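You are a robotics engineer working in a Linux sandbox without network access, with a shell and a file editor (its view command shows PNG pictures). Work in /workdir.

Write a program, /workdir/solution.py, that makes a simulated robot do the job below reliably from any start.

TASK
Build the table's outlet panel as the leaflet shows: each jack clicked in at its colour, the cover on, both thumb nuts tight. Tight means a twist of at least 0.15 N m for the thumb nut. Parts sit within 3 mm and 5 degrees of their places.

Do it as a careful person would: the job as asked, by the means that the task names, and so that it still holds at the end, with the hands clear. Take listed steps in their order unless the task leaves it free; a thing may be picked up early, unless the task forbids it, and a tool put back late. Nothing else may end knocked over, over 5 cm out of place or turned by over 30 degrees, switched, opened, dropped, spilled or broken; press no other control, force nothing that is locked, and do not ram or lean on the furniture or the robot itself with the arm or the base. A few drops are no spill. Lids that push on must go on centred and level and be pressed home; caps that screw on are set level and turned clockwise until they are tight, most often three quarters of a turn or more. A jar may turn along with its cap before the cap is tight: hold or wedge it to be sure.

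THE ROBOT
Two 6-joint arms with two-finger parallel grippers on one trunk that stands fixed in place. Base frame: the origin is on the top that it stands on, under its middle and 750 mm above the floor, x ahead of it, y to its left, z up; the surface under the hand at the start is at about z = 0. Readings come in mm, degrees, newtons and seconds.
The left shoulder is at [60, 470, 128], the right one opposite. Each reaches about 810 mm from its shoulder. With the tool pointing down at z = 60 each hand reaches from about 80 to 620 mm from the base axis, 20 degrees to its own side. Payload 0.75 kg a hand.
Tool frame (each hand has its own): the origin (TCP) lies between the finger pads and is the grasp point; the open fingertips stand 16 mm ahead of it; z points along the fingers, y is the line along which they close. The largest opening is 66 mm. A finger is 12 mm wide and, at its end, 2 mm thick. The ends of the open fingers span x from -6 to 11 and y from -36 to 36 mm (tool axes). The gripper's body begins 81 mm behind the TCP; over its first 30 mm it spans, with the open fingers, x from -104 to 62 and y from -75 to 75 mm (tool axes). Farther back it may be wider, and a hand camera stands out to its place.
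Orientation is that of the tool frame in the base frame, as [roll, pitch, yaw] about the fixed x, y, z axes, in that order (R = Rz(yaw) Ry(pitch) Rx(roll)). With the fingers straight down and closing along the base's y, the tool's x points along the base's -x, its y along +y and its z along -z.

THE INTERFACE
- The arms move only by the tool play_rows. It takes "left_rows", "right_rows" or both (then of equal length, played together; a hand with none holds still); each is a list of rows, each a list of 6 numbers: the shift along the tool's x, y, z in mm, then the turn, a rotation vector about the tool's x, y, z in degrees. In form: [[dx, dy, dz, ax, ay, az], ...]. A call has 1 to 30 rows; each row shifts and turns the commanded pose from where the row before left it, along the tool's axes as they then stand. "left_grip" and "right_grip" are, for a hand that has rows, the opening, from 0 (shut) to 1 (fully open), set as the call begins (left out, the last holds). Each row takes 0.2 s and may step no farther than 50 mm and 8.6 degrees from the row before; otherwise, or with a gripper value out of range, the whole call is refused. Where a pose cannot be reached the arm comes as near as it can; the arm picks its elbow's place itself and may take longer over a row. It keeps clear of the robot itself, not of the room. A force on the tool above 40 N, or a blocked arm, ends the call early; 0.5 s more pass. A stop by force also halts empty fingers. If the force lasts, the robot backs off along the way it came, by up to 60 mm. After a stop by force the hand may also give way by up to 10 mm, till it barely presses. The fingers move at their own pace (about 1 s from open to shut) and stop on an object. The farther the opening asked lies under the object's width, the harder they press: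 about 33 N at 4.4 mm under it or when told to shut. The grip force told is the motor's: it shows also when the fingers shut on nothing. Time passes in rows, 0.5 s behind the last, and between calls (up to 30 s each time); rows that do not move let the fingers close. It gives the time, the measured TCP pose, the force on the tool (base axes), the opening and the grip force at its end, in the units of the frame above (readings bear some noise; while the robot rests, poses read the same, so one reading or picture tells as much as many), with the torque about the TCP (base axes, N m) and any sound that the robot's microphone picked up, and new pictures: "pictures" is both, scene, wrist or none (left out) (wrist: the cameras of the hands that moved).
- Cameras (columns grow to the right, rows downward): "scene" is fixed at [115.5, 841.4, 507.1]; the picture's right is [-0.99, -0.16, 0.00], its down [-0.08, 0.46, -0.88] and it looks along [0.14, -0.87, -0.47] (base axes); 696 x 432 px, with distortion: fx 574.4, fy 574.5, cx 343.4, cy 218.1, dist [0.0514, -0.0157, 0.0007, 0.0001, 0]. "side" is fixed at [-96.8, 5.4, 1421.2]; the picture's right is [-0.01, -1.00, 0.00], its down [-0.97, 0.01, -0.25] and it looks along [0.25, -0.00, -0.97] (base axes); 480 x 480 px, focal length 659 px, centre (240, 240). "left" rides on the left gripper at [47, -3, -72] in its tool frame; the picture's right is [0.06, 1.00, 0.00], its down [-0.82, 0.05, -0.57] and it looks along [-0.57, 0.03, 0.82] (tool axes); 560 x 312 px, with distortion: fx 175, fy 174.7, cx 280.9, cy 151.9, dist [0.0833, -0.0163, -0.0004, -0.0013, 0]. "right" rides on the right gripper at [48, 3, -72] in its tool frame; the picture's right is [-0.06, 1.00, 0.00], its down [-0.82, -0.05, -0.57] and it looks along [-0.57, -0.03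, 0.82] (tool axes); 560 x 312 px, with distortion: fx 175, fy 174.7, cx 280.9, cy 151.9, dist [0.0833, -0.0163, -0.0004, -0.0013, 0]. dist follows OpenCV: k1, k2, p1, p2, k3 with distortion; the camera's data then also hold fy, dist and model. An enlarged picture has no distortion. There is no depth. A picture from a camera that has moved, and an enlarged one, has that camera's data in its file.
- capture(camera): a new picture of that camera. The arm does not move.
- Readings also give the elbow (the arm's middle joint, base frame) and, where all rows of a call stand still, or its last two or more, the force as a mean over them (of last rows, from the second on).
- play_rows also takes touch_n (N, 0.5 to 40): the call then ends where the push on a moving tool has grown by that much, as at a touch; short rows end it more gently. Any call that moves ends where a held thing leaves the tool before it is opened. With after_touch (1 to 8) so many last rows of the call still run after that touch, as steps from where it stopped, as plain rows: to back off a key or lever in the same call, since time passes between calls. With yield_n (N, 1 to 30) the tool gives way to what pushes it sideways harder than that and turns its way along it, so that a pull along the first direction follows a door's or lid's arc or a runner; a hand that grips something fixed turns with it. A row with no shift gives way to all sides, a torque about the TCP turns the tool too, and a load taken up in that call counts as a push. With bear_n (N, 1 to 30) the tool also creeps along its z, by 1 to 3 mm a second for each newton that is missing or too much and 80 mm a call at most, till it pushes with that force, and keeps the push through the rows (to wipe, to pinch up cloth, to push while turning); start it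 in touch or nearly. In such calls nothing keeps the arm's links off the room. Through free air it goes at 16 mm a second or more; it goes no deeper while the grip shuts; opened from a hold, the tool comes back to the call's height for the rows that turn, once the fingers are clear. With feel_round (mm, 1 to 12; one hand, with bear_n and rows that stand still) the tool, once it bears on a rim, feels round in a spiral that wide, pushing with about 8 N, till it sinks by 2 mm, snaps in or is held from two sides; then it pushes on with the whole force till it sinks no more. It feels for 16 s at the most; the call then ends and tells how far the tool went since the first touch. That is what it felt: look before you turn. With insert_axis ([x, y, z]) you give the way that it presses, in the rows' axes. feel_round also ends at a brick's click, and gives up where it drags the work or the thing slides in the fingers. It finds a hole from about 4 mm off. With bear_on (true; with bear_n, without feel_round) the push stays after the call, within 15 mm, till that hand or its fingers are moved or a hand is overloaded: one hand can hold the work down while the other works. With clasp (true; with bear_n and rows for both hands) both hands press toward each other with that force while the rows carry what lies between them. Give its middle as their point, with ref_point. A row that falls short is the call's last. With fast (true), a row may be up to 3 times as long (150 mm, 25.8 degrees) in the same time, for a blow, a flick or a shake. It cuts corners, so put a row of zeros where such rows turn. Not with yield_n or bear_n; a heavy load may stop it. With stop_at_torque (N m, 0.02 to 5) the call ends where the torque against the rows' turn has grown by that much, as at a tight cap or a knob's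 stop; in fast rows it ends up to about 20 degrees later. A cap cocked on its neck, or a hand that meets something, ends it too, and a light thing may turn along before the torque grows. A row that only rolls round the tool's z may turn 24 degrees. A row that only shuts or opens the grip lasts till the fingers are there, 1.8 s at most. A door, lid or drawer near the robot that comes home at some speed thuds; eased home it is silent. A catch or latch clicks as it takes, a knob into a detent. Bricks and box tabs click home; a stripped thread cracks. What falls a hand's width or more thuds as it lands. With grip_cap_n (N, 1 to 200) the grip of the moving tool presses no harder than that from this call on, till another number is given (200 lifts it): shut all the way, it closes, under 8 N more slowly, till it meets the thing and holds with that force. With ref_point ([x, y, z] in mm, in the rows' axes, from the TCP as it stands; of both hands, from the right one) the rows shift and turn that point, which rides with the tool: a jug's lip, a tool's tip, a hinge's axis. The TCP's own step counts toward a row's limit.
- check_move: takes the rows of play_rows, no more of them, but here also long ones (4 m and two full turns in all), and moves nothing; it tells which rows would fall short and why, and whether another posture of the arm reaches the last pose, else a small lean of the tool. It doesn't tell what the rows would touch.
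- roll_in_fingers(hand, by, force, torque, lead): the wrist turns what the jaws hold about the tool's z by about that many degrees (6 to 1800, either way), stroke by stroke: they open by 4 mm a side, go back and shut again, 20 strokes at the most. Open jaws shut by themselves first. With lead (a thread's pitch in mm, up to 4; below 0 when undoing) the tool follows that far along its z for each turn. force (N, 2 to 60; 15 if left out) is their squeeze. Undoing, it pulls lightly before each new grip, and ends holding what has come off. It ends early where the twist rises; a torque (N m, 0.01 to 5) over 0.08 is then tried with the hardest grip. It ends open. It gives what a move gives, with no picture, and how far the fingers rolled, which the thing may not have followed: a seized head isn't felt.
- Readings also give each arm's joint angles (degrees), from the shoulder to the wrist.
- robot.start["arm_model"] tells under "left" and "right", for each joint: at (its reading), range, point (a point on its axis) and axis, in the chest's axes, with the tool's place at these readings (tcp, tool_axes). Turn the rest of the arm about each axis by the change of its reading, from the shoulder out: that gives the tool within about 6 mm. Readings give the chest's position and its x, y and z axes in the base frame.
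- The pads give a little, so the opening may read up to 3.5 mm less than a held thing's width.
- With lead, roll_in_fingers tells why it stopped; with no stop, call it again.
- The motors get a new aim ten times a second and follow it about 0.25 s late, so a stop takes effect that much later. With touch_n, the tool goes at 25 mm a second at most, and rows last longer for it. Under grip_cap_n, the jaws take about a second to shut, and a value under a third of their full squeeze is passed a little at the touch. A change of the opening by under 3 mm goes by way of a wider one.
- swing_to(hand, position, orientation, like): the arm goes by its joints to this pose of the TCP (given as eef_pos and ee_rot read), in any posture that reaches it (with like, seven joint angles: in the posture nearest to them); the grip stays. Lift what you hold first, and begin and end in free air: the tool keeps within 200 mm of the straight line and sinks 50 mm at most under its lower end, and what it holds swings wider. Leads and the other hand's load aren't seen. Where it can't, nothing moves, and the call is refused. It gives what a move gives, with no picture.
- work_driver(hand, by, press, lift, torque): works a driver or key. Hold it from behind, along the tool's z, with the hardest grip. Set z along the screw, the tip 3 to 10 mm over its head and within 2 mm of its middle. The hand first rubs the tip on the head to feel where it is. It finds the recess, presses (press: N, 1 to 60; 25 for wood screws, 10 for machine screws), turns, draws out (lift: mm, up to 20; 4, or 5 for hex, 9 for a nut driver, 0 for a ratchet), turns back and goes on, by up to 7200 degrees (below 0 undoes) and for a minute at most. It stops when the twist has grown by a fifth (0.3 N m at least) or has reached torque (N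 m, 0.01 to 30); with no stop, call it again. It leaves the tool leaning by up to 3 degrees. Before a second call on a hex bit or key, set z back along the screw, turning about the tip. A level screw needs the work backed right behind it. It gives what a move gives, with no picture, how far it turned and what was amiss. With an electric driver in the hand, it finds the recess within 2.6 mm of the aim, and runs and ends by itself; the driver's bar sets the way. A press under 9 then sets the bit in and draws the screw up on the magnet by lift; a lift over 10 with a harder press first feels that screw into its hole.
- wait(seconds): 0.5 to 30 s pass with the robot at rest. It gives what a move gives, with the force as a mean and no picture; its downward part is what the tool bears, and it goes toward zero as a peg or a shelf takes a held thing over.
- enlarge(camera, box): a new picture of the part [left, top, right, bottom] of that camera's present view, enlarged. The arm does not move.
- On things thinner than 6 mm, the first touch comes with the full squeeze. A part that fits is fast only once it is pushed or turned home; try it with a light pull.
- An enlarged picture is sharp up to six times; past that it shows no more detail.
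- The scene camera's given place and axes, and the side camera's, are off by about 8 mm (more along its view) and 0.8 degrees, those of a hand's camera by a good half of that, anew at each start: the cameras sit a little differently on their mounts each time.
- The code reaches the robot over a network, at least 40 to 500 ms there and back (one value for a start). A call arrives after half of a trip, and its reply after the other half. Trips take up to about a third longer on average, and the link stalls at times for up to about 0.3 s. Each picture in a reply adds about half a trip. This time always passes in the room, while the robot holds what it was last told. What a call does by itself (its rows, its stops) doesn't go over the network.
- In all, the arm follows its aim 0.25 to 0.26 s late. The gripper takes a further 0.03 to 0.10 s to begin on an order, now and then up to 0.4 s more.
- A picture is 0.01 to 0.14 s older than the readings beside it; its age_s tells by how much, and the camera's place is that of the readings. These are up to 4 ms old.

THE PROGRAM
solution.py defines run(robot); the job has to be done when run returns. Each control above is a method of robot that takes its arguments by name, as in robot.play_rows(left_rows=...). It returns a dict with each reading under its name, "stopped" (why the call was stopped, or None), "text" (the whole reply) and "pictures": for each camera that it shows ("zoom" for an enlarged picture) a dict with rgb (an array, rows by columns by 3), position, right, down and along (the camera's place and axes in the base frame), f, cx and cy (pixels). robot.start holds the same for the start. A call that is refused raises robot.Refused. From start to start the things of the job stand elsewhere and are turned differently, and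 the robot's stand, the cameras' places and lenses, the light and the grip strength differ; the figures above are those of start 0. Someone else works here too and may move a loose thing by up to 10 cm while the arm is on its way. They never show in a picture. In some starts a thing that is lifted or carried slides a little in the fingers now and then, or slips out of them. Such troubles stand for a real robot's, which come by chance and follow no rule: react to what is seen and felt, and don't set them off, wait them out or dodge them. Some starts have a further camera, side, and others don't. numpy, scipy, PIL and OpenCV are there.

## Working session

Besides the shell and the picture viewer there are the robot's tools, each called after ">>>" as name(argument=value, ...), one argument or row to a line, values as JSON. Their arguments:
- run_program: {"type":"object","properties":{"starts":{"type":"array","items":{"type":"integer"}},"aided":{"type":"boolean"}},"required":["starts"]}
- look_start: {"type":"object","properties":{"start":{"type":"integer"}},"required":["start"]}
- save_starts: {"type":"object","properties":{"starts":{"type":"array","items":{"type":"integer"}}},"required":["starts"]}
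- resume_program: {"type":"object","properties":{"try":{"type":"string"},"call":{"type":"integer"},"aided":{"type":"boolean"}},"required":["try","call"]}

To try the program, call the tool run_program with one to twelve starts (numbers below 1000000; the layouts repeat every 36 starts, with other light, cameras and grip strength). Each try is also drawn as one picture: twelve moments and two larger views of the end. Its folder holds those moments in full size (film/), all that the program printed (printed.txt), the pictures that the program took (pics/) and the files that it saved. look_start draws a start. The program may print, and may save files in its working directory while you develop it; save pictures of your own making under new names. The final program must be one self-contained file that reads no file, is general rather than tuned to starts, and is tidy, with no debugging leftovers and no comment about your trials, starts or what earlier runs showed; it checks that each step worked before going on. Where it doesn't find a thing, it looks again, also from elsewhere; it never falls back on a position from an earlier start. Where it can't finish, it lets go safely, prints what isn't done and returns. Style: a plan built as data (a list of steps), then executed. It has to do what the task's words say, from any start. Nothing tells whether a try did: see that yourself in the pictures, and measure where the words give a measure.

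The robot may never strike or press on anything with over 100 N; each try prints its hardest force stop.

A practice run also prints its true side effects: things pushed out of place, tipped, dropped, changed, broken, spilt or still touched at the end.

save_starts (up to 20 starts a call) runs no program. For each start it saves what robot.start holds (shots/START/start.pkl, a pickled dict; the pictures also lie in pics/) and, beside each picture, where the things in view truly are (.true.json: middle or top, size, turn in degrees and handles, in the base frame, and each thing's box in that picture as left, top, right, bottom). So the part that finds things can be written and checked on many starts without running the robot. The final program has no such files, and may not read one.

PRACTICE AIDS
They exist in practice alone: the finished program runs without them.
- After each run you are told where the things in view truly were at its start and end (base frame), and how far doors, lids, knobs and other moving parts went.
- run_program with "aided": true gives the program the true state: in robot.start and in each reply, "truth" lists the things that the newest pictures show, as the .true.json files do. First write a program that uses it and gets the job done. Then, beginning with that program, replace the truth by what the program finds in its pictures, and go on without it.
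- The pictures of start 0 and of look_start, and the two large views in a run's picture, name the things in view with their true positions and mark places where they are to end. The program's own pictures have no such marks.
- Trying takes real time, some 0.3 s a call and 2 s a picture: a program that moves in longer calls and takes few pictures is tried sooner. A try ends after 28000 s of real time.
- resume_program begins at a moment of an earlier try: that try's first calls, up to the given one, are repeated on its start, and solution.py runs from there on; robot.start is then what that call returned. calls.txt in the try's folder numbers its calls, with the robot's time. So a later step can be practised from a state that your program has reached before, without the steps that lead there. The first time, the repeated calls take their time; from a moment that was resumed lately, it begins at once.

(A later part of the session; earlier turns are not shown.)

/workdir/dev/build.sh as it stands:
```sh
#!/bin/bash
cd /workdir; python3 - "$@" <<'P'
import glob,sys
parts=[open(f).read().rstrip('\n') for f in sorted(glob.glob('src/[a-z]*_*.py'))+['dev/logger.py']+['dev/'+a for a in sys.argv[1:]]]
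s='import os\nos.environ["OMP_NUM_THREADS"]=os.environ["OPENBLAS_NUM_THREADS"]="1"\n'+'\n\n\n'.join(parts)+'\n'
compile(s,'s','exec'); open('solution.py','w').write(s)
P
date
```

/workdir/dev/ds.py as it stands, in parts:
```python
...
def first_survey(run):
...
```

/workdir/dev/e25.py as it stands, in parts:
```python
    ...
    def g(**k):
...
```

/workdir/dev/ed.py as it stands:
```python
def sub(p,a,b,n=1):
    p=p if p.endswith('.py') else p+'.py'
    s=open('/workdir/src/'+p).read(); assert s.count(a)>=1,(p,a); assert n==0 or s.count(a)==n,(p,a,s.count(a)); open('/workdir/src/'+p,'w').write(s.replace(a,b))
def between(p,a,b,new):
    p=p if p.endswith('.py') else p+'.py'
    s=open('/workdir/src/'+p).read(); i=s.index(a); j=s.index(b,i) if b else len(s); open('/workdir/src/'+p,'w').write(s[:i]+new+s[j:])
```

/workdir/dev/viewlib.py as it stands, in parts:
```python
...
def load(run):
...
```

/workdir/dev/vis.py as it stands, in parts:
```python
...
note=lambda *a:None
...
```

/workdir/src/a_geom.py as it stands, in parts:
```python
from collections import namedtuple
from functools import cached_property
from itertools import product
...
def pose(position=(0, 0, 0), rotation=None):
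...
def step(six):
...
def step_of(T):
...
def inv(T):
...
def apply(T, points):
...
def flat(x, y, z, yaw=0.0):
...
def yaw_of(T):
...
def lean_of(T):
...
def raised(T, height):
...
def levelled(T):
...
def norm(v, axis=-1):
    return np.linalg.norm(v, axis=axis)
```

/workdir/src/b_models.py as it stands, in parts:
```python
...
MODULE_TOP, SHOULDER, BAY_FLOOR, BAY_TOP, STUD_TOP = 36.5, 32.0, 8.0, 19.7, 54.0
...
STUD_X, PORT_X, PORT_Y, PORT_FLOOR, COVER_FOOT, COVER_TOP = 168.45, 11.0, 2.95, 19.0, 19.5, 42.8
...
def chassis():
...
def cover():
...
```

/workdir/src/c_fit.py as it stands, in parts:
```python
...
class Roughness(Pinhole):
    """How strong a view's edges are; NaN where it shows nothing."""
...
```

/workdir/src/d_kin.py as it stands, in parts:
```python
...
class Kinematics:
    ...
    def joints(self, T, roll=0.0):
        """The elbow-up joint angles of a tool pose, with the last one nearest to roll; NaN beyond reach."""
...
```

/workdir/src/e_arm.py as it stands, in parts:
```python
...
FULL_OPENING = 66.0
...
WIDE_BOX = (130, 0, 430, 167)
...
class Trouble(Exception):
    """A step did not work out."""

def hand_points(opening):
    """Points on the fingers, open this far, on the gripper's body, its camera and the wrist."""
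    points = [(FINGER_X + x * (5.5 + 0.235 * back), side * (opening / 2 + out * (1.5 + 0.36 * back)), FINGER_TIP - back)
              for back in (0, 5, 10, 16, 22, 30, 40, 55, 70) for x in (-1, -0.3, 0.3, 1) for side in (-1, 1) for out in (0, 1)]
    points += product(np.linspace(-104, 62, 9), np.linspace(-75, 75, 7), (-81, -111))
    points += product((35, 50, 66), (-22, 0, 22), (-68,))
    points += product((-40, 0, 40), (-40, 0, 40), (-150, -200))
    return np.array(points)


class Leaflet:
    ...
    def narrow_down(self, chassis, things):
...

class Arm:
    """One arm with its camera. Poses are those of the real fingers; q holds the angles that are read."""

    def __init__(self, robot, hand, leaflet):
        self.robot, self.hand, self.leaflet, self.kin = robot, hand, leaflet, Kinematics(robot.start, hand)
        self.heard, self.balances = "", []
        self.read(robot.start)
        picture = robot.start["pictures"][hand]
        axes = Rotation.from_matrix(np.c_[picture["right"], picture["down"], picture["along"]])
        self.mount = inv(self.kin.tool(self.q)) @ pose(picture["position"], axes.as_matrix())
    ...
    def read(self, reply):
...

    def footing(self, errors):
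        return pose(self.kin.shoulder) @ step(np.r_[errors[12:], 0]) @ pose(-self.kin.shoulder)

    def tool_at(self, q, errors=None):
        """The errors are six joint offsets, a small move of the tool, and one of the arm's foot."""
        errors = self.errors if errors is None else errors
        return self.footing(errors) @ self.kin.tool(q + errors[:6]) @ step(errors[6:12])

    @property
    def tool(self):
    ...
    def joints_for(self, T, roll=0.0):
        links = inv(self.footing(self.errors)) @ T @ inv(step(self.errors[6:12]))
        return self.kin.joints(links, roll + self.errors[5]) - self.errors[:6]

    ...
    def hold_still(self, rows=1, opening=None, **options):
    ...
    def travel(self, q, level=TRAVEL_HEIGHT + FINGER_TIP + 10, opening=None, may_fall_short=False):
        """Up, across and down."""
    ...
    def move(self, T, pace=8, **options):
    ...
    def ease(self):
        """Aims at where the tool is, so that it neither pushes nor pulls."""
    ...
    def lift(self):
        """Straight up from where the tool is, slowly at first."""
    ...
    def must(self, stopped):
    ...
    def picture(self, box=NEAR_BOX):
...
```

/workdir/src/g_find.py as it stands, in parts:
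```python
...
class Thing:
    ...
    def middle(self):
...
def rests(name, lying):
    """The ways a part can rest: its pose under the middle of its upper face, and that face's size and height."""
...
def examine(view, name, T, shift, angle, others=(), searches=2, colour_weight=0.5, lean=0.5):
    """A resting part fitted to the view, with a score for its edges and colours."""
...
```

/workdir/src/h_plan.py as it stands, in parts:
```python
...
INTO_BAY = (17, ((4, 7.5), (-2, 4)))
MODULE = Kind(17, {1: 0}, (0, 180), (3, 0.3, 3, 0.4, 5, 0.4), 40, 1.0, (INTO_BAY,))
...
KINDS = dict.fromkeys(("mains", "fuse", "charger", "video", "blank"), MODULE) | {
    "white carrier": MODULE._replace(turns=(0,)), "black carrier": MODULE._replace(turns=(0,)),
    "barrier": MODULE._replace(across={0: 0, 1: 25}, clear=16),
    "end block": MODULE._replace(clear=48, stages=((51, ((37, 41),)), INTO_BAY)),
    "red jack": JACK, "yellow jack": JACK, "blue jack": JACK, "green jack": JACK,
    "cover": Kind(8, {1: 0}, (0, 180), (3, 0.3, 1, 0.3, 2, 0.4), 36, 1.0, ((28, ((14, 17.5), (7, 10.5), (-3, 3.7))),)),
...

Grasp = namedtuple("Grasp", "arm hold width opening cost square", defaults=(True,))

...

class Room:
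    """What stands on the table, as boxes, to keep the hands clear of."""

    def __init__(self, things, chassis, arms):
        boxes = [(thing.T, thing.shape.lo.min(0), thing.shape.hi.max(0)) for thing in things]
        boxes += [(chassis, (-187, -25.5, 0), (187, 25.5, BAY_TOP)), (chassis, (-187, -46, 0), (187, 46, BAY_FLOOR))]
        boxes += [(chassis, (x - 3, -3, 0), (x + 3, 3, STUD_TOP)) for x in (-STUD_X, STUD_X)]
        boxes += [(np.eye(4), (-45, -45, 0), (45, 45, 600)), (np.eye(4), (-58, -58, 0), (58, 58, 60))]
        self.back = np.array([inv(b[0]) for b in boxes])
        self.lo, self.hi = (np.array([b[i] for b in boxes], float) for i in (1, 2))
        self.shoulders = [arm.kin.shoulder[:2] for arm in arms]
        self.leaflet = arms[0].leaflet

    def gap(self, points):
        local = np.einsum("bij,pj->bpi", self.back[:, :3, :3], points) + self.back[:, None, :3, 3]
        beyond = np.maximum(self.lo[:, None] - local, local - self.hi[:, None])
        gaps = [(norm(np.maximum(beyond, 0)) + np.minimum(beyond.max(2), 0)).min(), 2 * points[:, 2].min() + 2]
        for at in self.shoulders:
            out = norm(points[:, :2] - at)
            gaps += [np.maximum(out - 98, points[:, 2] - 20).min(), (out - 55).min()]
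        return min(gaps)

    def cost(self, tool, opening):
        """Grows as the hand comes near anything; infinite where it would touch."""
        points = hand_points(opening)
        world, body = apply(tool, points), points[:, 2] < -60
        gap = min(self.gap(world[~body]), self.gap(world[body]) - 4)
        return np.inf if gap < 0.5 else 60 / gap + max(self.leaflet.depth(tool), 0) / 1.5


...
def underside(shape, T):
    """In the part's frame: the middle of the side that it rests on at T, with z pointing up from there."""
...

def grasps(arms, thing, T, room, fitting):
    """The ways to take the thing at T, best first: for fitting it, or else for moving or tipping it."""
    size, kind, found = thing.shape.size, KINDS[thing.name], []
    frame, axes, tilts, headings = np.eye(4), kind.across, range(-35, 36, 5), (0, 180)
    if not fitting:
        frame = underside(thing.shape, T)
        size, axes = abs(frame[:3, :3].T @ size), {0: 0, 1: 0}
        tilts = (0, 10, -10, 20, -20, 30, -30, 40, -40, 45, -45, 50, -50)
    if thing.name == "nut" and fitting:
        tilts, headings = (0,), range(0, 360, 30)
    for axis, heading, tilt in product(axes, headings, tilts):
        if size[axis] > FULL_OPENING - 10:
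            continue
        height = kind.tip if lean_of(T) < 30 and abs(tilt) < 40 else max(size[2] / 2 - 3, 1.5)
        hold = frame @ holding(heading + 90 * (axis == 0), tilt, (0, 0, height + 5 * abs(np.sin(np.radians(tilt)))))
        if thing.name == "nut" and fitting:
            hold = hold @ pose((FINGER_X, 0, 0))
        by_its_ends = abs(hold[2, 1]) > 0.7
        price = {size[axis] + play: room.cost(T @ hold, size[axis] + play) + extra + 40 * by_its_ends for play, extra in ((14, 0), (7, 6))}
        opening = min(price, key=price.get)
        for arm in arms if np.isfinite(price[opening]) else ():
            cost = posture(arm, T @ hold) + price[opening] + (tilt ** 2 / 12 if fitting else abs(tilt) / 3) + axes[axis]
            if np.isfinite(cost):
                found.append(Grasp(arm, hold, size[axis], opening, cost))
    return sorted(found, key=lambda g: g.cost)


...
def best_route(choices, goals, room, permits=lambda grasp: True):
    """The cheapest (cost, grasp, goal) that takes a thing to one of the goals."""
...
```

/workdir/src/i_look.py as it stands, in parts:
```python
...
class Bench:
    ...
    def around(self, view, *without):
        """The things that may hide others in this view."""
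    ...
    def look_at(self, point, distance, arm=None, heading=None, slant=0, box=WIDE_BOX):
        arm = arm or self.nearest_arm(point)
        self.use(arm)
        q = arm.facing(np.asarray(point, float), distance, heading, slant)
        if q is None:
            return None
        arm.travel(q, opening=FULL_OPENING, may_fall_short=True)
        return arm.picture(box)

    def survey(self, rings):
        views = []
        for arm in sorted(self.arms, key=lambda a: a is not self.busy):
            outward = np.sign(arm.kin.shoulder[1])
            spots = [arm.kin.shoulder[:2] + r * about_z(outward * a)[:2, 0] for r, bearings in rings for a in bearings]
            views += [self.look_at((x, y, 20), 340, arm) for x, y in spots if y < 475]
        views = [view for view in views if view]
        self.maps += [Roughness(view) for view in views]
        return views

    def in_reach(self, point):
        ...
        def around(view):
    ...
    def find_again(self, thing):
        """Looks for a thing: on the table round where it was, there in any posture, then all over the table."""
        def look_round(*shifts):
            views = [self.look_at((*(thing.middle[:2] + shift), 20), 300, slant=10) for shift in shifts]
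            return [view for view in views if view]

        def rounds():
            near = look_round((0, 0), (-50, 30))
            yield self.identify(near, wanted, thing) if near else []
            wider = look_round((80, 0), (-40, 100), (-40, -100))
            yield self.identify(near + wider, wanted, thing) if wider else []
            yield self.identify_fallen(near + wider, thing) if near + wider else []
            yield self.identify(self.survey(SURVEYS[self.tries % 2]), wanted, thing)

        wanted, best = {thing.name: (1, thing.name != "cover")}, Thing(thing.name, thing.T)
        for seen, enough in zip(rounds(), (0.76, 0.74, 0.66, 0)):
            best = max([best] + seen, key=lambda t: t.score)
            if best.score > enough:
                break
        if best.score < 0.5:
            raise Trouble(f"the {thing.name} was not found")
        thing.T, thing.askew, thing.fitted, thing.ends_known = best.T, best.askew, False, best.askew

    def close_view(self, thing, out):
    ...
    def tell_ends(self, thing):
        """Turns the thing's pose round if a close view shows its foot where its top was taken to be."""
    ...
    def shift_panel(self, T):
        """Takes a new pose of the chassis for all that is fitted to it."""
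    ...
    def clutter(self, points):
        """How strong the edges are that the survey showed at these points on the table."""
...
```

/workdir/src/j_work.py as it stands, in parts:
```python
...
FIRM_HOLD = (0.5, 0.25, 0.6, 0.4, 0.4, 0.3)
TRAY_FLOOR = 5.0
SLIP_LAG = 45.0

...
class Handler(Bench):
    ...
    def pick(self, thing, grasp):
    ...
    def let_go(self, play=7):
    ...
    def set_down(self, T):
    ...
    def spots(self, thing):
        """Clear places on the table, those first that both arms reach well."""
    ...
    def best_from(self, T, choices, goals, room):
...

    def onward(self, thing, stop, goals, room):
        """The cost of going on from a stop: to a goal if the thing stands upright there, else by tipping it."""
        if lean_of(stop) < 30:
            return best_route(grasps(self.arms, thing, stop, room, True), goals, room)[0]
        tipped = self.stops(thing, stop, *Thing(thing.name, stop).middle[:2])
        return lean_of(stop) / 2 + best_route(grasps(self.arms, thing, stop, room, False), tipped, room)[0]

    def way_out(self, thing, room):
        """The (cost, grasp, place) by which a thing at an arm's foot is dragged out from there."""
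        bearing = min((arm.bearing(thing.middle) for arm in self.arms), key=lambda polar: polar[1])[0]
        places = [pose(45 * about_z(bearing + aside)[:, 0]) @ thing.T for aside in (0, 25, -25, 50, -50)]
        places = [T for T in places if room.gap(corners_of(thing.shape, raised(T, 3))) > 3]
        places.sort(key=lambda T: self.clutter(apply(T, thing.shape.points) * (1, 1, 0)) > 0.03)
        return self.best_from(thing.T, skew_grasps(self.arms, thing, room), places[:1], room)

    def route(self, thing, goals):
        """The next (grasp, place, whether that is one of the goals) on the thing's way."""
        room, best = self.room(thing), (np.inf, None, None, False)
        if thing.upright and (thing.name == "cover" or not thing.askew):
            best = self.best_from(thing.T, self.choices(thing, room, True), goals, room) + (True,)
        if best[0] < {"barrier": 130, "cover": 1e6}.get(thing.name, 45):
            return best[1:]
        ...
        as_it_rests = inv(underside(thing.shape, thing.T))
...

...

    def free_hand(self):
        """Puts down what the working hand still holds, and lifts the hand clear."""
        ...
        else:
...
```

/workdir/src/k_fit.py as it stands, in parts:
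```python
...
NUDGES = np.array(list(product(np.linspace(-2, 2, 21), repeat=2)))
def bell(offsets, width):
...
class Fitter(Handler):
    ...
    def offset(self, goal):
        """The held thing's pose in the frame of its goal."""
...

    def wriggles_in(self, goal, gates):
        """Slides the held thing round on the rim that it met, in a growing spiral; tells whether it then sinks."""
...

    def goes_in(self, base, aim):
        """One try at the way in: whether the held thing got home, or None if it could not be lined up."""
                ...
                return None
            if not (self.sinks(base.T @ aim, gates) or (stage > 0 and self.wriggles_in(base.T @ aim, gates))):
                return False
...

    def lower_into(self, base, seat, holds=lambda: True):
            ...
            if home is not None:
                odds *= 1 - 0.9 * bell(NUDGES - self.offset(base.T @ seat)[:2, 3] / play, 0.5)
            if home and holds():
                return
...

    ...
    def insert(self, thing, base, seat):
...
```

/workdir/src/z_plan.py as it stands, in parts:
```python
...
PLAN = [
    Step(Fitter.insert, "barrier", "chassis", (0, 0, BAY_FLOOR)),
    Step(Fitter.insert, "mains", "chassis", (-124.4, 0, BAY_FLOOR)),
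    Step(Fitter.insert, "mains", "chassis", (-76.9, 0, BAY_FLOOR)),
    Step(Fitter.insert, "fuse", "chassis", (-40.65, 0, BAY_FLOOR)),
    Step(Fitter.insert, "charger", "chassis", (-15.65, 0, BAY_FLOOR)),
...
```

```bash
cd /workdir && awk '$1>=745 && $1<=822' runs/028_start4/notes.txt | cut -c1-110 | grep -v wide | tail -48; cd dev; python3 sh.py 028_start4 765 788 816 993
```

```text
777 1794   hold 0.93 [-0.1  0.2 -0.1  0.3 -0.3 -0.1]
777 1794   chassis 0.90 [-0.1  0.3  0.6 -0.   0.2 -0. ]
777 1794   miss [-1.4 -1.  51.6 -0.1  0.1 -0.2]
779 1798   hold 0.93 [-0.   0.3 -0.2  0.4 -0.4 -0. ]
779 1798   chassis 0.77 [ 0.1 -0.2  0.4 -0.   0.2  0. ]
779 1798   miss [ 0.6 -0.5 51.  -0.2  0.1  0.1]
782 1804   hold 0.94 [-0.1  0.3 -0.1  0.3 -0.4 -0.1]
782 1804   chassis 0.64 [-0.  -0.1  0.4 -0.   0.1  0.1]
782 1804   miss [-1.1 -1.5 17.2  0.1  0.1 -0.2]
784 1807   hold 0.93 [-0.1  0.2 -0.1  0.3 -0.4 -0.1]
784 1807   chassis 0.65 [-0.2  0.3  1.4 -0.1  0.5 -0.1]
784 1807   miss [-1.1 -0.8 17.6  0.  -0.2 -0.1]
786 1810   hold 0.94 [-0.1  0.3 -0.1  0.3 -0.4 -0.1]
786 1810   chassis 0.67 [ 0.1  0.1  2.2 -0.1  0.5 -0.1]
786 1810   miss [-1.  -0.7 15.9 -0.2  0.1  0.3]
788 1814   hold 0.93 [-0.1  0.3 -0.1  0.3 -0.4 -0.1]
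788 1814   chassis 0.64 [-0.   0.1  2.5 -0.1  0.5 -0.1]
788 1814   miss [-0.7  0.3 16.4  0.   0.   0.1]
790 1823 wriggle [-0.4 -0.4  7.5  0.7  0.7  0.1] [8.7, 8.5, 2.4]
792 1826 down end block [0.2 0.2] [-1.8  0.1  5.8  0.5  0.7  0.1] [-0.5, 0.0, 19.0] False
799 1836   hold 0.89 [0. 0. 0. 0. 0. 0.]
799 1836   chassis 0.83 [-0.1 -0.6  0.7 -0.1  0.3  0.2]
801 1840   hold 0.84 [ 0.   0.   0.   0.2 -0.  -0. ]
801 1840   chassis 0.71 [ 0.3  0.5  2.3  0.1  0.6 -0.1]
801 1840   miss [-0.4 -1.2 50.8 -0.1 -0.3  0.1]
803 1845   hold 0.82 [ 0.1  0.  -0.1  0.1 -0.   0. ]
803 1845   chassis 0.69 [ 0.1 -0.   2.1  0.1  0.6  0. ]
803 1845   miss [-0.3 -1.4 51.4 -0.1  0.   0.1]
805 1849   hold 0.85 [ 0.1  0.1 -0.1  0.1 -0.   0. ]
805 1849   chassis 0.72 [-0.5  0.3  2.7  0.1  0.7 -0.1]
805 1849   miss [-0.4  2.3 51.2 -0.  -0.3  0. ]
807 1853   hold 0.85 [ 0.1  0.  -0.1  0.1 -0.1  0. ]
807 1853   chassis 0.72 [ 0.  -0.3  2.3  0.   0.7  0.1]
807 1853   miss [-0.2 -1.5 50.7 -0.   0.   0.2]
809 1858   hold 0.85 [ 0.1  0.1 -0.1  0.1 -0.   0. ]
809 1858   chassis 0.69 [ 0.1  0.1  3.   0.1  0.7 -0. ]
809 1858   miss [-1.3  0.9 50.   0.1  0.  -0.1]
812 1863   hold 0.82 [ 0.1  0.  -0.2  0.1 -0.  -0. ]
812 1863   chassis 0.78 [ 0.1 -1.  -0.4  0.  -0.1  0.3]
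812 1863   miss [-1.   1.2 17.4  0.3  0.8 -0.2]
814 1867   hold 0.83 [ 0.1  0.  -0.1  0.1 -0.1 -0.1]
814 1867   chassis 0.76 [-0.  -0.1 -0.2 -0.1 -0.1  0.1]
814 1867   miss [-0.4 -1.1 18.6  0.3  0.5 -0.3]
816 1870   hold 0.90 [-0.1 -0.   0.1  0.2 -0.3  0. ]
816 1870   chassis 0.74 [ 0.  -0.2 -0.7 -0.  -0.1  0. ]
816 1870   miss [-0.   0.1 16.3 -0.2 -0.2  0.1]
818 1879 wriggle [-1.4  0.6  8.   0.6  0.7 -0.1] [10.1, 7.5, 4.2]
820 1882 down end block [0.2 0.2] [-1.8  0.9  6.7  0.5  0.5 -0.1] [-3.0, -4.0, 25.9] False
```

View /tmp/a.png

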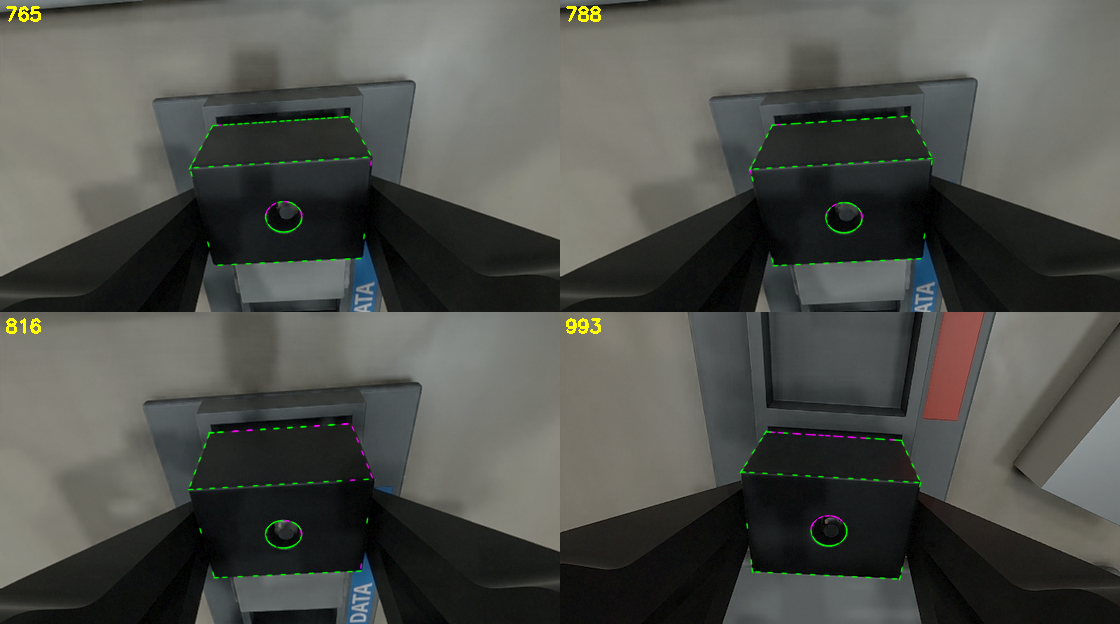

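```bash
cd /workdir && cat > dev/t106.py <<'E'
import glob,re,sys,pickle,numpy as np,collections
from scipy.spatial.transform import Rotation as Ro
res=collections.defaultdict(list)
for d in sorted(glob.glob('runs/02[0178]_start*')):
    try: L=pickle.load(open(d+'/log.pkl','rb'))
    except Exception as e: continue
    C={e[1]:e for e in L if e[0]=='call'}; s=''; seq=[]
    for l in open(d+'/notes.txt'):
        if ' down end block' in l and not l.strip().endswith('None'):
            n=int(l.split()[0]); e=C[n]; h='left' if 'left_rows' in e[3] else 'right'
            R=Ro.from_euler('xyz',e[4][h+'_ee_rot'],degrees=True).as_matrix()
            outward=(R[1,0]>0)==(h=='left')
            ok=l.strip().endswith('True'); res[h,'out' if outward else 'in'].append(ok); s+=('O' if outward else 'I').lower() if not ok else ('O ' if outward else 'I ')
    print(d[5:],s)
for k,v in res.items(): print(k,sum(v),len(v))
E
python3 dev/t106.py
```

```text
020_start0 iiiI iI 
020_start1 I O 
020_start2 O iiiI 
020_start3 I O 
020_start4 ooO I 
020_start5 iI oO 
021_start10 
021_start11 
021_start12 
021_start13 
021_start14 
021_start6 
021_start7 oO ooO 
021_start8 O oO 
021_start9 
027_start10 iI O 
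027_start11 
027_start12 I iiiiiI 
027_start13 
027_start14 ooo
027_start15 
027_start16 oO iiiI 
027_start17 ooooooiiiiiI ooooooooI 
027_start6 iI O 
027_start9 O O 
028_start0 i
028_start1 iiI iI 
028_start2 oO O 
028_start3 iI oO 
028_start4 oooooooI 
028_start5 iI 
('right', 'in') 12 28
('left', 'in') 7 20
('left', 'out') 10 26
('right', 'out') 7 25
```

```bash
cd /workdir && cp -r src /tmp/src_bak9 && cat src/f_calib.py | sed -n 28,129p
```

```text
class Calibration:
    """Solves for the chassis's place and each arm's errors from all views of the chassis and the fingers."""

    def __init__(self, arms):
        self.arms, self.views, self.place = arms, [], None
        self.told = {arm: arm.mount for arm in arms}
        self.finger_views = {arm: [] for arm in arms}
        self.covariance = np.diag(np.r_[ERROR_SIZES, ERROR_SIZES, 30, 30, 5] ** 2)

    @property
    def chassis(self):
        return flat(*self.place[:2], 0, self.place[2])

    def seen_from(self, arm, q, unknowns):
        errors = unknowns[:-3].reshape(2, -1)[self.arms.index(arm)]
        return inv(arm.tool_at(q, errors) @ arm.mount) @ flat(*unknowns[-3:-1], 0, unknowns[-1])

    def unknowns(self):
        return np.r_[self.arms[0].errors, self.arms[1].errors, self.place]

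    def doubt(self, arm):
        """The spread of where the chassis may appear to this arm's camera now."""
        now = self.unknowns()
        M = self.seen_from(arm, arm.q, now)
        J = np.array([step_of(inv(M) @ self.seen_from(arm, arm.q, now + e)) for e in 1e-3 * np.eye(len(now))]).T * 1e3
        floor = spread_of(1.5, 0.4, inv(M)[:3, 3])
        return np.linalg.cholesky(J @ self.covariance @ J.T + floor @ floor.T)

    def add_fingers(self, arm, view):
        sure = len(self.finger_views[arm]) > 1
        T, found, info = fit(View(view.picture, view.camera), fingers(arm.opening, False), arm.tool,
                             spread_of(1.5 if sure else 4, 0.4, arm.mount[:3, 3]), searches=2 if sure else 3)
        if found > 0.5:
            self.finger_views[arm].append((inv(view.camera) @ T, np.linalg.cholesky(info + 1e-6 * np.eye(6)).T))

            def misfit(change):
                mount = self.told[arm] @ step(change)
                parts = [root @ step_of(inv(mount @ F)) for F, root in self.finger_views[arm]]
                return np.concatenate([p / np.sqrt(1 + norm(p) / 6) for p in parts] + [change / [3, 3, 5, 0.5, 0.5, 0.5]])

            arm.mount = self.told[arm] @ step(least_squares(misfit, np.zeros(6)).x)
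        return found

    def add_chassis(self, arm, view, T, info):
        M = inv(view.camera) @ T
        floor = spread_of(0.4, 0.12, inv(M)[:3, 3])
        root = np.linalg.inv(np.linalg.cholesky(np.linalg.inv(info + 1e-6 * np.eye(6)) + floor @ floor.T))
        self.views.append((arm, arm.q.copy(), inv(M), root))
        if self.place is None:
            self.place = np.r_[T[:2, 3], yaw_of(T)]

        def misfit(unknowns):
            parts = [root @ step_of(back @ self.seen_from(who, q, unknowns)) for who, q, back, root in self.views]
            return np.concatenate([p / np.sqrt(1 + norm(p) / 5) for p in parts] + [unknowns[:-3] / np.tile(ERROR_SIZES, 2)])

        solved = least_squares(misfit, self.unknowns(), method="lm", xtol=1e-4, ftol=1e-4)
        self.arms[0].errors, self.arms[1].errors, self.place = np.split(solved.x, [len(ERROR_SIZES), -3])
        self.covariance = np.linalg.inv(solved.jac.T @ solved.jac)

    def first_look(self, arm):
        """Finds the chassis without knowing this arm's errors."""
        spots = [(370, -70), (430, -150), (320, 0), (450, 30), (300, -200)]
        for spot in ([] if self.place is None else [self.place[:2] - (20, 0)]) + spots:
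            q = arm.facing(np.r_[spot, 0], 300, heading=0)
            if q is None or arm.follow((q, 45)):
                continue
            view = arm.picture(FAR_BOX)
            rough = chassis_by_strips(view)
            if rough is not None:
                turned = spread_of(2, (3, 3, 1), (0, -36, BAY_FLOOR))
                nearer = np.r_[0.03 * apply(inv(rough), view.camera[:3, 3]), 0, 0, 0]
                spread = np.linalg.cholesky(turned @ turned.T + np.outer(nearer, nearer))
                T, found, info = fit(view, SHAPES["chassis"], rough, spread, searches=4)
                if found > 0.4:
                    self.add_fingers(arm, view)
                    return self.add_chassis(arm, view, T, info / 10)
        raise Trouble("the chassis was not found")

    def look(self, arm, others=()):
        view = arm.picture()
        T, found, info = fit(view, SHAPES["chassis"], self.chassis, self.doubt(arm), others, searches=3)
        self.add_fingers(arm, view)
        if found > 0.5:
            self.add_chassis(arm, view, T, info)
        return found

    def tour(self, arm):
        """Looks at the chassis with the wrist turned and leaning in several ways."""
        side = 1 if arm.hand == "left" else -1
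        for x, height, heading, tilt, opening in ((110, 170, 0, 0, 66), (140, 130, -45, -12, 40), (110, 110, -90, 0, 20),
                                                  (150, 120, -90, 15, 50), (60, 110, -90, -15, 30), (130, 110, 90, 0, 66),
                                                  (100, 130, 45, 10, 10), (150, 110, 0, 0, 66)):
            for outward in (0, 30, 60, 90):
                point = apply(self.chassis, (-side * (x + outward), 0, height))
                q = arm.joints_for(pose(point, down(self.place[2] + 90 + side * heading, tilt)))
                if arm.reaches(q):
                    arm.follow((q, 45), opening=opening)
                    arm.hold_still()
                    self.look(arm)
                    break
```

```bash
cd /workdir && grep -n "footing" src/*.py | cut -c1-120; python3 - <<'E'
import sys; sys.path.insert(0,'dev')
from ed import *
sub('a_geom','from functools import cached_property','from functools import cached_property, lru_cache')
sub('a_geom','    return np.linalg.norm(v, axis=axis)','    return np.sqrt(np.add.reduce(np.square(v), axis))')
between('e_arm','    def footing(self, errors):','    @property\n    def tool(self):','''    def tool_at(self, q, errors=None):
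        errors = self.errors if errors is None else errors
        foot, tip, _, _ = error_moves(tuple(self.kin.shoulder), tuple(errors))
        return foot @ self.kin.tool(q + errors[:6]) @ tip

''')
sub('e_arm','''        links = inv(self.footing(self.errors)) @ T @ inv(step(self.errors[6:12]))
        return self.kin.joints(links, roll + self.errors[5]) - self.errors[:6]''','''        _, _, foot_back, tip_back = error_moves(tuple(self.kin.shoulder), tuple(self.errors))
        return self.kin.joints(foot_back @ T @ tip_back, roll + self.errors[5]) - self.errors[:6]''')
sub('e_arm','''class Arm:
''','''@lru_cache(maxsize=8)
def error_moves(shoulder, errors):
    """An arm's errors are six joint offsets, a small move of its tool, and one of its foot; these, and their inverses."""
    foot, tip = pose(shoulder) @ step(np.r_[errors[12:], 0]) @ inv(pose(shoulder)), step(errors[6:12])
    return foot, tip, inv(foot), inv(tip)


class Arm:
''')
sub('e_arm','def hand_points(opening):','@lru_cache(maxsize=64)\ndef hand_points(opening):')
between('h_plan','class Room:','    def cost(self','''def boxes_of(thing):
    """(pose, low corner, high corner) of the box round a thing, or of each bar of the cover."""
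    lo, hi = thing.shape.lo, thing.shape.hi
    return [(thing.T, *bar) for bar in zip(lo, hi)] if thing.name == "cover" else [(thing.T, lo.min(0), hi.max(0))]


class Room:
    """What stands on the table, as boxes, to keep the hands clear of."""
    AMPLE = 40.0

    def __init__(self, things, chassis, arms):
        boxes = [solid for thing in things for solid in boxes_of(thing)]
        boxes += [(chassis, (-187, -25.5, 0), (187, 25.5, BAY_TOP)), (chassis, (-187, -46, 0), (187, 46, BAY_FLOOR))]
        boxes += [(chassis, (x - 3, -3, 0), (x + 3, 3, STUD_TOP)) for x in (-STUD_X, STUD_X)]
        boxes += [(np.eye(4), (-45, -45, 0), (45, 45, 600)), (np.eye(4), (-58, -58, 0), (58, 58, 60))]
        self.middles = np.array([apply(T, np.add(lo, hi) / 2) for T, lo, hi in boxes])
        self.axes, self.halves = np.array([T[:3, :3] for T, _, _ in boxes]), np.array([np.subtract(hi, lo) / 2 for _, lo, hi in boxes])
        self.spans = (abs(self.axes) @ self.halves[..., None])[..., 0] + self.AMPLE
        self.shoulders = [arm.kin.shoulder[:2] for arm in arms]
        self.leaflet = arms[0].leaflet

    def gap(self, points):
        """How near these points come to anything, if that is less than ample."""
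        near = np.all((self.middles - self.spans < points.max(0)) & (self.middles + self.spans > points.min(0)), 1)
        beyond = abs(self.axes[near].transpose(0, 2, 1) @ (points.T - self.middles[near, :, None])) - self.halves[near, :, None]
        gaps = [(norm(np.maximum(beyond, 0), 1) + np.minimum(beyond.max(1), 0)).min(initial=self.AMPLE), 2 * points[:, 2].min() + 2]
        for at in self.shoulders:
            out = np.hypot(*(points[:, :2] - at).T)
            gaps += [np.maximum(out - 98, points[:, 2] - 20).min(), out.min() - 55]
        return min(gaps)

''')
sub('h_plan','"end block": MODULE._replace(clear=48, stages=((51, ((37, 41),)), INTO_BAY)),','"end block": MODULE._replace(clear=48, stages=((51, ((37, 41), (28, 31.5))), INTO_BAY)),')
sub('h_plan','''def grasps(arms, thing''','''def squared(shape, T):
    """The nearest pose in which the part rests flat on the table or a tray."""
    foot = T @ underside(shape, T)
    return flat(*foot[:2, 3], np.clip(foot[2, 3], 0, TRAY_FLOOR), yaw_of(foot)) @ inv(underside(shape, T))


def grasps(arms, thing''')
sub('j_work','TRAY_FLOOR = 5.0\n','')
sub('h_plan','Grasp = namedtuple(','TRAY_FLOOR = 5.0\nGrasp = namedtuple(')
sub('i_look','''        thing.T, thing.askew, thing.fitted, thing.ends_known = best.T, best.askew, False, best.askew
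''','''        at_rest = squared(thing.shape, best.T)
        off = step_of(inv(at_rest) @ best.T)
        thing.askew = best.askew and (thing.name == "cover" or norm(off[3:]) > 8 or norm(off[:3]) > 5)
        thing.T, thing.fitted, thing.ends_known = at_rest if best.askew and not thing.askew else best.T, False, thing.askew
''')
between('j_work','    def onward(self','    def way_out','''    def onward(self, thing, stop, goals, room):
        """The cost of going on from a stop: to a goal if the thing stands upright there, else by tipping it."""
        if lean_of(stop) < 30:
            return best_route(grasps(self.arms, thing, stop, room, True), goals, room)[0]
        tipped = self.stops(thing, stop, *Thing(thing.name, stop).middle[:2])
        return lean_of(stop) / 90 * (45 + best_route(grasps(self.arms, thing, stop, room, False), tipped, room)[0])

''')
between('j_work','    def route(self','    def free_hand','''    def route(self, thing, goals, moves):
        """The next (grasp, place, whether that is one of the goals) on the way of a thing that was moved so often."""
        room, best = self.room(thing), (np.inf, None, None, False)
        if thing.upright and (thing.name == "cover" or not thing.askew):
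            best = self.best_from(thing.T, self.choices(thing, room, True), goals, room) + (True,)
        if best[0] < {"barrier": 130, "cover": 1e6}.get(thing.name, 45):
            return best[1:]
        choices = (thing.name == "nut" and thing.upright and self.choices(thing, room, True)) or self.choices(thing, room, False)
        as_it_rests, unsure = inv(underside(thing.shape, thing.T)), thing.askew and not thing.upright
        for count, (x, y) in zip(range(24 * bool(choices)), self.spots(thing)):
            stops = [(15 + 100 * unsure, stop) for stop in self.stops(thing, thing.T, x, y)]
            stops += [(15 + 30 * moves, flat(x, y, 0, yaw) @ as_it_rests) for yaw in range(0, 360, 30) if not thing.upright]
            for toll, stop in stops:
                if best_route(choices, [stop], room)[0] + toll + lean_of(stop) / 2 < best[0]:
                    cost, grasp, _ = self.best_from(thing.T, choices, [stop], room)
                    cost += toll + self.onward(thing, stop, goals, room) if grasp else 0
                    best = (cost, grasp, stop, False) if cost < best[0] else best
            if (best[0] < 70 and not best[3]) or (count >= 5 and best[1]):
                break
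        return best[1:] if best[1] else self.way_out(thing, room)[1:] + (False,)

    def make_room(self, thing):
        """Moves the loose thing that stands nearest to this one out of the way."""
        def gap(other):
            return Room([other], raised(self.chassis.T, -1000), self.arms).gap(apply(raised(thing.T, 10), thing.shape.points))

        for other in sorted((t for t in self.things if t is not thing and not t.fitted and gap(t) < 30), key=gap):
            room = self.room(other)
            if other.name == "cover":
                stops = [flat(x, y, 0, yaw_of(other.T) + yaw) for x in range(110, 300, 15) for y in (-60, 0, 60) for yaw in (0, -12, 12)]
                feet = [apply(stop, other.shape.points[::3]) * (1, 1, 0) + (0, 0, 12) for stop in stops]
                stops = [stop for _, stop in sorted(((self.clutter(foot[::9]), stop) for stop, foot in zip(stops, feet)
                         if room.gap(foot) > 8 and norm(foot - thing.middle).min() > 50), key=lambda pair: pair[0])][:6]
            else:
                way = inv(underside(other.shape, other.T))
                stops = [flat(x, y, 0, yaw) @ way for _, (x, y) in zip(range(6), self.spots(other)) for yaw in range(0, 360, 45)]
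            _, grasp, stop = self.best_from(other.T, self.choices(other, room, other.upright), stops, room)
            note("ROOM", other.name, gap(other), grasp is not None)
            if grasp:
                self.pick(other, grasp)
                grasp.arm.must(grasp.arm.lift())
                return self.set_down(stop)
        raise Trouble(f"there is no way to take the {thing.name}")

    def fetch(self, thing, base, seat):
        """Takes the thing up in the way that suits its seat; returns the seat as turned."""
        for moves in range(8):
            self.shift_panel(levelled(self.chassis.T))
            if not thing.ends_known:
                self.tell_ends(thing)
            lay, was_askew = not thing.upright, thing.askew
            grasp, goal, last = self.route(thing, [base.T @ seat @ flat(0, 0, 0, a) for a in KINDS[thing.name].turns], moves)
            if grasp is None:
                self.make_room(thing)
                self.find_again(thing)
                continue
            note("ROUTE", thing.name, grasp.arm.hand, round(lean_of(thing.T @ grasp.hold) - 180), grasp.width, round(grasp.cost), last, goal[:2, 3], "lean", round(lean_of(thing.T)), round(lean_of(goal)), "" if grasp.square else "SKEW")
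            self.pick(thing, grasp)
            if grasp.square:
                grasp.arm.must(grasp.arm.lift())
                if last:
                    return inv(base.T) @ goal
                self.set_down(goal)
            else:
                grasp.arm.must(grasp.arm.move(pose(goal[:3, 3] - self.taken_from[:3, 3]) @ grasp.arm.tool_at(grasp.arm.wish), 4))
                self.let_go(14)
            if not grasp.square or was_askew or (lay and thing.upright):
                self.find_again(thing)
        raise Trouble(f"the {thing.name} could not be brought within reach")

''')
between('k_fit','    def wriggles_in','    def goes_in','''    def drops_in(self, goal):
        """Lets the thing loose on the rim that it met, where its stud guides it; tells whether it then fell home."""
        arm, thing, caught = self.busy, self.held, self.offset(goal)[2, 3]
        arm.ease()
        arm.hold_still(4, opening=self.grasp.width + 7)
        view = arm.picture()
        seen = max((examine(view, thing.name, raised(goal, z), 1, 1, self.around(view, thing)) for z in (0, 4, 8)), key=lambda t: t.score)
        note("loose", caught, "%.2f" % seen.score, step_of(inv(goal) @ seen.T))
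        if (inv(goal) @ seen.T)[2, 3] < 3:
            return True
        arm.hold_still(1, opening=0)
        arm.hold_still(2)
        return False

''')
sub('k_fit','self.wriggles_in(base.T @ aim, gates)','self.drops_in(base.T @ aim)')
sub('k_fit','''                odds *= 1 - 0.9 * bell(NUDGES - self.offset(base.T @ seat)[:2, 3] / play, 0.5)
''','''                odds *= 1 - 0.8 * bell(NUDGES - self.offset(base.T @ seat)[:2, 3] / play, 0.5)
                odds *= 1 - 0.5 * bell(NUDGES - nudge / play, 0.5)
''')
E
grep -n "def offset" -A3 src/k_fit.py; cat dev/vis.py | head -30; cat dev/t73.py | head -40
```

```text
src/e_arm.py:73:    def footing(self, errors):
src/e_arm.py:79:        return self.footing(errors) @ self.kin.tool(q + errors[:6]) @ step(errors[6:12])
src/e_arm.py:86:        links = inv(self.footing(self.errors)) @ T @ inv(step(self.errors[6:12]))
34:    def offset(self, goal):
35-        """The held thing's pose in the frame of its goal."""
36-        return inv(goal) @ self.busy.tool @ inv(self.hold)
37-
import glob
note=lambda *a:None
for f in sorted(glob.glob('/workdir/src/[a-y]*_*.py')): exec(compile(open(f).read().replace('self.count = len(members)','self.count = len(members); self.dbg=(keep,mean,normal)'),f,'exec'))
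from viewlib import *
np.set_printoptions(suppress=True,linewidth=200,precision=2)
def campose(p): return pose(p['position'],Rotation.from_matrix(np.c_[p['right'],p['down'],p['along']]).as_matrix())
def undist(p):
    if 'dist' not in p: return p
    K=np.array([[p['f'],0,p['cx']-.5],[0,p['fy'],p['cy']-.5],[0,0,1]]); K2=K.copy(); K2[1,1]=p['f']
    q=dict(p); q['rgb']=cv2.undistort(p['rgb'],K,np.array(p['dist']),None,K2); return q
def draw(view,bodies,sc=2,img=None,col=(0,255,0),gamma=0.7):
    if img is None: img=cv2.resize((255*(view.rgb/255.)**gamma).astype(np.uint8),None,fx=sc,fy=sc,interpolation=cv2.INTER_CUBIC)
    for k,(sh,T) in enumerate(bodies):
        e=Edges(view,sh,T,bodies[:k]+bodies[k+1:],1)
        if not e.count: continue
        s,t=e.peaks()
        for uv,n,ss,tt in zip(e.uv,e.normal,s,t):
            d=np.array([n[1],-n[0]])*2.5
            a,b=[tuple(np.round(((uv+x*d+.5)*sc-.5)*16).astype(int)) for x in(-1,1)]
            cv2.line(img,a,b,col if tt>.4 and abs(ss)<1.1 else (255,0,255),1,cv2.LINE_AA,4)
    return img
def bundle(make,p0,items,fixed=(),iters=4,sig=1.0,verbose=True):
    """items: list of [view,T,others]; make(dict)->Shape"""
    p=dict(p0); names=[k for k in p if k not in fixed]; n=len(names)
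    for it in range(iters):
        sh=make(p); alt=[make({**p,k:p[k]+1e-4}) for k in names]
        H=np.eye(n)/sig**2; g=np.array([(p0[k]-p[k])/sig**2 for k in names]); back=[]; rs=[]
        for item in items:
            v,T,oth=item[:3]
            e=Edges(v,sh,T,oth,2 if it<2 else 1)
from ds import *
import sys,time
GREEN_AT={0:(197,-317),1:(103,-275),3:(365,-359),4:(318,-349),5:(158,-295),6:(116,-321),7:(257,-357),8:(296,-310),9:(169,-351),11:(193,-176),13:(71,-322),14:(122,-350)}
for run in sys.argv[1:]:
    b,C,V,tr=first_survey(run); t0=time.time(); s=int(run.split('start')[1])
    tr+=[(t.name,t.T,0) for t in b.things if t.name=='nut']+([('green jack',flat(*GREEN_AT[s],0),0)] if s in GREEN_AT else [])
    names=[p.part for p in PLAN]; b.things=[]
    wanted={name:(names.count(name),"jack" in name) for name in SHAPES if name in names}
    F=find_parts(V,wanted,b.may_be); good=[];bad=[];seen=set()
    for t in F:
        d,i=min((norm((t.middle-Thing(m,T).middle)[:2]),i) for i,(m,T,_) in enumerate(tr)); m=tr[i][0]
        tag='%s%s %.2f'%(t.name.replace(' ','')[:6],'' if t.upright else 'L',t.score)
        if d<14 and m==t.name: good.append((t.score,tag)); seen.add(i)
        else: bad.append((t.score,tag+('='+m[:5] if d<15 else '(%d,%d)'%tuple(t.middle[:2]))))
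    print(s,'low:',', '.join(g[1] for g in sorted(good)[:3]),'| MISS',[(m,T[:2,3].round().astype(int).tolist()) for i,(m,T,_) in enumerate(tr) if i not in seen],'| false:',', '.join(g[1] for g in sorted(bad)[::-1][:2]),flush=True)
```

```bash
cd /workdir && python3 - <<'E'
import sys; sys.path.insert(0,'dev')
from ed import *
sub('j_work','''            return Room([other], raised(self.chassis.T, -1000), self.arms).gap(apply(raised(thing.T, 10), thing.shape.points))
''','''            return norm(apply(other.T, other.shape.points)[:, :2] - thing.middle[:2]).min()
''')
sub('j_work','gap(t) < 30','gap(t) < 55')
E
cat dev/ds.py; cat > dev/t107.py <<'E'
from ds import *
import time,sys
exec(open('/workdir/src/z_plan.py').read())
b,C,V,tr=first_survey('028_start1')
b.maps=[Roughness(v) for v in V]
b.permits=lambda g,p:True
b.leaflet.narrow_down(b.chassis.T,b.things)
note=lambda *a:print(*a)
def show(t,seat):
    t0=time.time(); g,goal,last=b.route(t,[b.chassis.T@flat(*seat)@flat(0,0,0,a) for a in KINDS[t.name].turns],0)
    print(t.name,t.middle.round(),None if g is None else (g.arm.hand,round(lean_of(t.T@g.hold)-180),g.width,round(g.cost),last,goal[:2,3].round(),round(lean_of(goal))),'%.1fs'%(time.time()-t0)); return g
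for st in PLAN:
    if st.base=='chassis': show(next(t for t in b.things if t.name==st.part),st.seat)
cov=next(t for t in b.things if t.name=='cover'); print(cov.T[:3,3],yaw_of(cov.T))
class Stop(Exception): pass
def pk(o,g): print('  pick',o.name,g.arm.hand); b.grasp=g; g.arm.must=lambda x:0; g.arm.lift=lambda:0
b.pick=pk; b.set_down=lambda T:print('  to',T[:3,3],yaw_of(T))
for name,rest,y,yaw in (('barrier',2,0,90),('red jack',1,10,30),('red jack',0,11,0),('nut',0,7,0),('fuse',2,0,90),('fuse',1,40,20),('red jack',1,38,45)):
    t=next(t for t in b.things if t.name==name); old=t.T
    t.T=cov.T@flat(-100,y,0,yaw)@rests(name,True)[rest][0]
    if show(t,(0,0,8)) is None:
        t0=time.time()
        try: b.make_room(t)
        except Trouble as e: print(e)
        print(time.time()-t0)
    t.T=old
E
cd dev; python3 t107.py
```

```text
from vis import *
import os
cv2.setNumThreads(1)
exec(open('/workdir/src/z_plan.py').read())
_src=open('/workdir/dev/logger.py').read(); exec(_src[_src.index('def restore'):])
def bench(run,tag='cal'):
    s=int(run.split('start')[1]); L=load('/workdir/runs/'+run); C=calls(L)
    class R:
        start=pickle.load(open('/workdir/shots/%d/start.pkl'%(s%36 if s%36<18 else 0),'rb'))
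    b=Fitter(R); restore(b,'/workdir/runs/%s/state_%s.pkl'%(run,tag)); return b,L,C
def view_at(b,C,n):
    m=n
    while 'left_eef_pos' not in C[m][4]: m-=1
    arm=b.arms[C[n][3]['camera']=='right']; arm.read(C[m][4])
    v=View(zoomof(C,n),arm.tool@arm.mount,[(fingers(arm.opening),arm.tool)]); v.n=n; return v
def wide_views(b,C,lo,hi):
    return [view_at(b,C,n) for n in C if lo<=n<=hi and C[n][2]=='enlarge' and tuple(C[n][3]['box'])==tuple(map(float,WIDE_BOX))]
def first_survey(run):
    b,L,C=bench(run); n=int([l for l in open('/workdir/runs/'+run+'/notes.txt') if ' cand ' in l][0].split()[0])
    V=wide_views(b,C,0,n); V=[v for v in V if norm(v.on_plane(v.centre,20)-v.camera[:3,3])>280]
    s=int(run.split('start')[1]); tr=truth(s); off=b.chassis.T[:3,3]-tr[0][1][:3,3]; off[2]=0
    return b,C,V,[(n,pose(off)@T,t) for n,T,t in tr[1:]]
RUNS=['020_start%d'%s for s in range(6)]+['021_start%d'%s for s in range(6,15)]
barrier [302. 232.  18.] ('left', -19, np.float64(41.8), 62, True, array([430., -29.]), 0) 0.2s
mains [381. 228.  22.] ('left', 0, np.float64(42.0), 3, True, array([414.,  94.]), 0) 0.1s
mains [381. 228.  22.] ('left', 0, np.float64(42.0), 3, True, array([420.,  47.]), 0) 0.1s
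fuse [157. 215.  20.] ('left', -10, np.float64(42.0), 10, True, array([425.,  11.]), 0) 0.1s
charger [163. 156.  19.] ('left', -15, np.float64(42.0), 21, True, array([428., -14.]), 0) 0.1s
video [554. 352.  19.] ('left', 0, np.float64(42.0), 2, False, array([170.,   0.]), 0) 1.2s
blank [291. 349.  21.] ('left', 0, np.float64(22.4), 2, False, array([170.,   0.]), 0) 0.9s
white carrier [527. 246.  21.] ('left', -10, np.float64(45.0), 7, False, array([170.,   0.]), 0) 1.2s
black carrier [372. 358.  21.] ('left', 0, np.float64(42.0), 2, False, array([170.,   0.]), 0) 1.3s
end block [ 431. -262.   17.] ('right', 0, np.float64(41.8), 2, True, array([ 452., -196.]), 0) 0.1s
end block [ 431. -262.   17.] ('right', 0, np.float64(41.8), 2, False, array([170.,   0.]), 0) 1.3s
cover [292. -13.  12.] ('right', -5, np.float64(51.0), 9, True, array([430., -29.]), 0) 0.2s
nut [ 354. -258.   10.] ('right', 0, np.float64(24.1), 6, True, array([ 452., -196.]), 0) 0.1s
nut [ 354. -258.   10.] ('right', 0, np.float64(24.1), 6, False, array([170.,   0.]), 0) 0.6s
[292.4  -13.49   0.1 ] 87.26273826810828
barrier [ 288. -113.    2.] ('right', 0, np.float64(41.8), 13, False, array([194.,   0.]), 90) 25.5s
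red jack [ 278. -113.    9.] None 0.1s
  pick cover right
  to [125. -60.   0.] 87.26273826810828
0.6061217784881592
red jack [ 277. -113.   13.] ('right', -5, np.float64(15.0), 26, True, array([430., -29.]), 0) 0.2s
nut [ 281. -113.    7.] None 13.5s
  pick cover right
  to [125. -60.   0.] 87.26273826810828
0.5309185981750488
fuse [ 288. -113.   11.] ('right', 0, np.float64(42.0), 7, False, array([170.,  38.]), 90) 27.6s
fuse [ 248. -111.   21.] ('right', -10, np.float64(22.4), 27, False, array([170.,  38.]), 90) 30.2s
red jack [ 250. -112.    9.] ('right', -50, np.float64(15.0), 88, False, array([183., -11.]), 90) 4.8s
```

```bash
cd /workdir && python3 - <<'E'
import sys; sys.path.insert(0,'dev')
from ed import *
sub('j_work','for x in range(110, 300, 15) for y in (-60, 0, 60)','for x in range(150, 320, 15) for y in (-60, 0, 60)')
sub('i_look','''        arm.travel(q, opening=FULL_OPENING, may_fall_short=True)
        return arm.picture(box)
''','''        arm.travel(q, opening=FULL_OPENING, may_fall_short=True)
        view = arm.picture(box)
        self.maps += [Roughness(view)] * (distance >= 300 and box is WIDE_BOX)
        return view
''')
sub('i_look','''        views = [view for view in views if view]
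        self.maps += [Roughness(view) for view in views]
        return views
''','''        return [view for view in views if view]
''')
E
cat > dev/sub.py <<'E'
SUB={6:[0,3,7,10,13,14],7:[4,8,11,13,14],8:[0,5,7,9,13,14],9:[6,8,12,13,14],11:[2,7,9,13,14]}
DROP={6:[0,3,10],7:[4,8,11,14],8:[0,5,9],9:[6,8,13],11:[2,7,14]}
PER_STEP=300; LIMIT=40; PROFILE=[7]
E
dev/build.sh e20.py e25.py sub.py
```

```text
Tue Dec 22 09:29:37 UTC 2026
```

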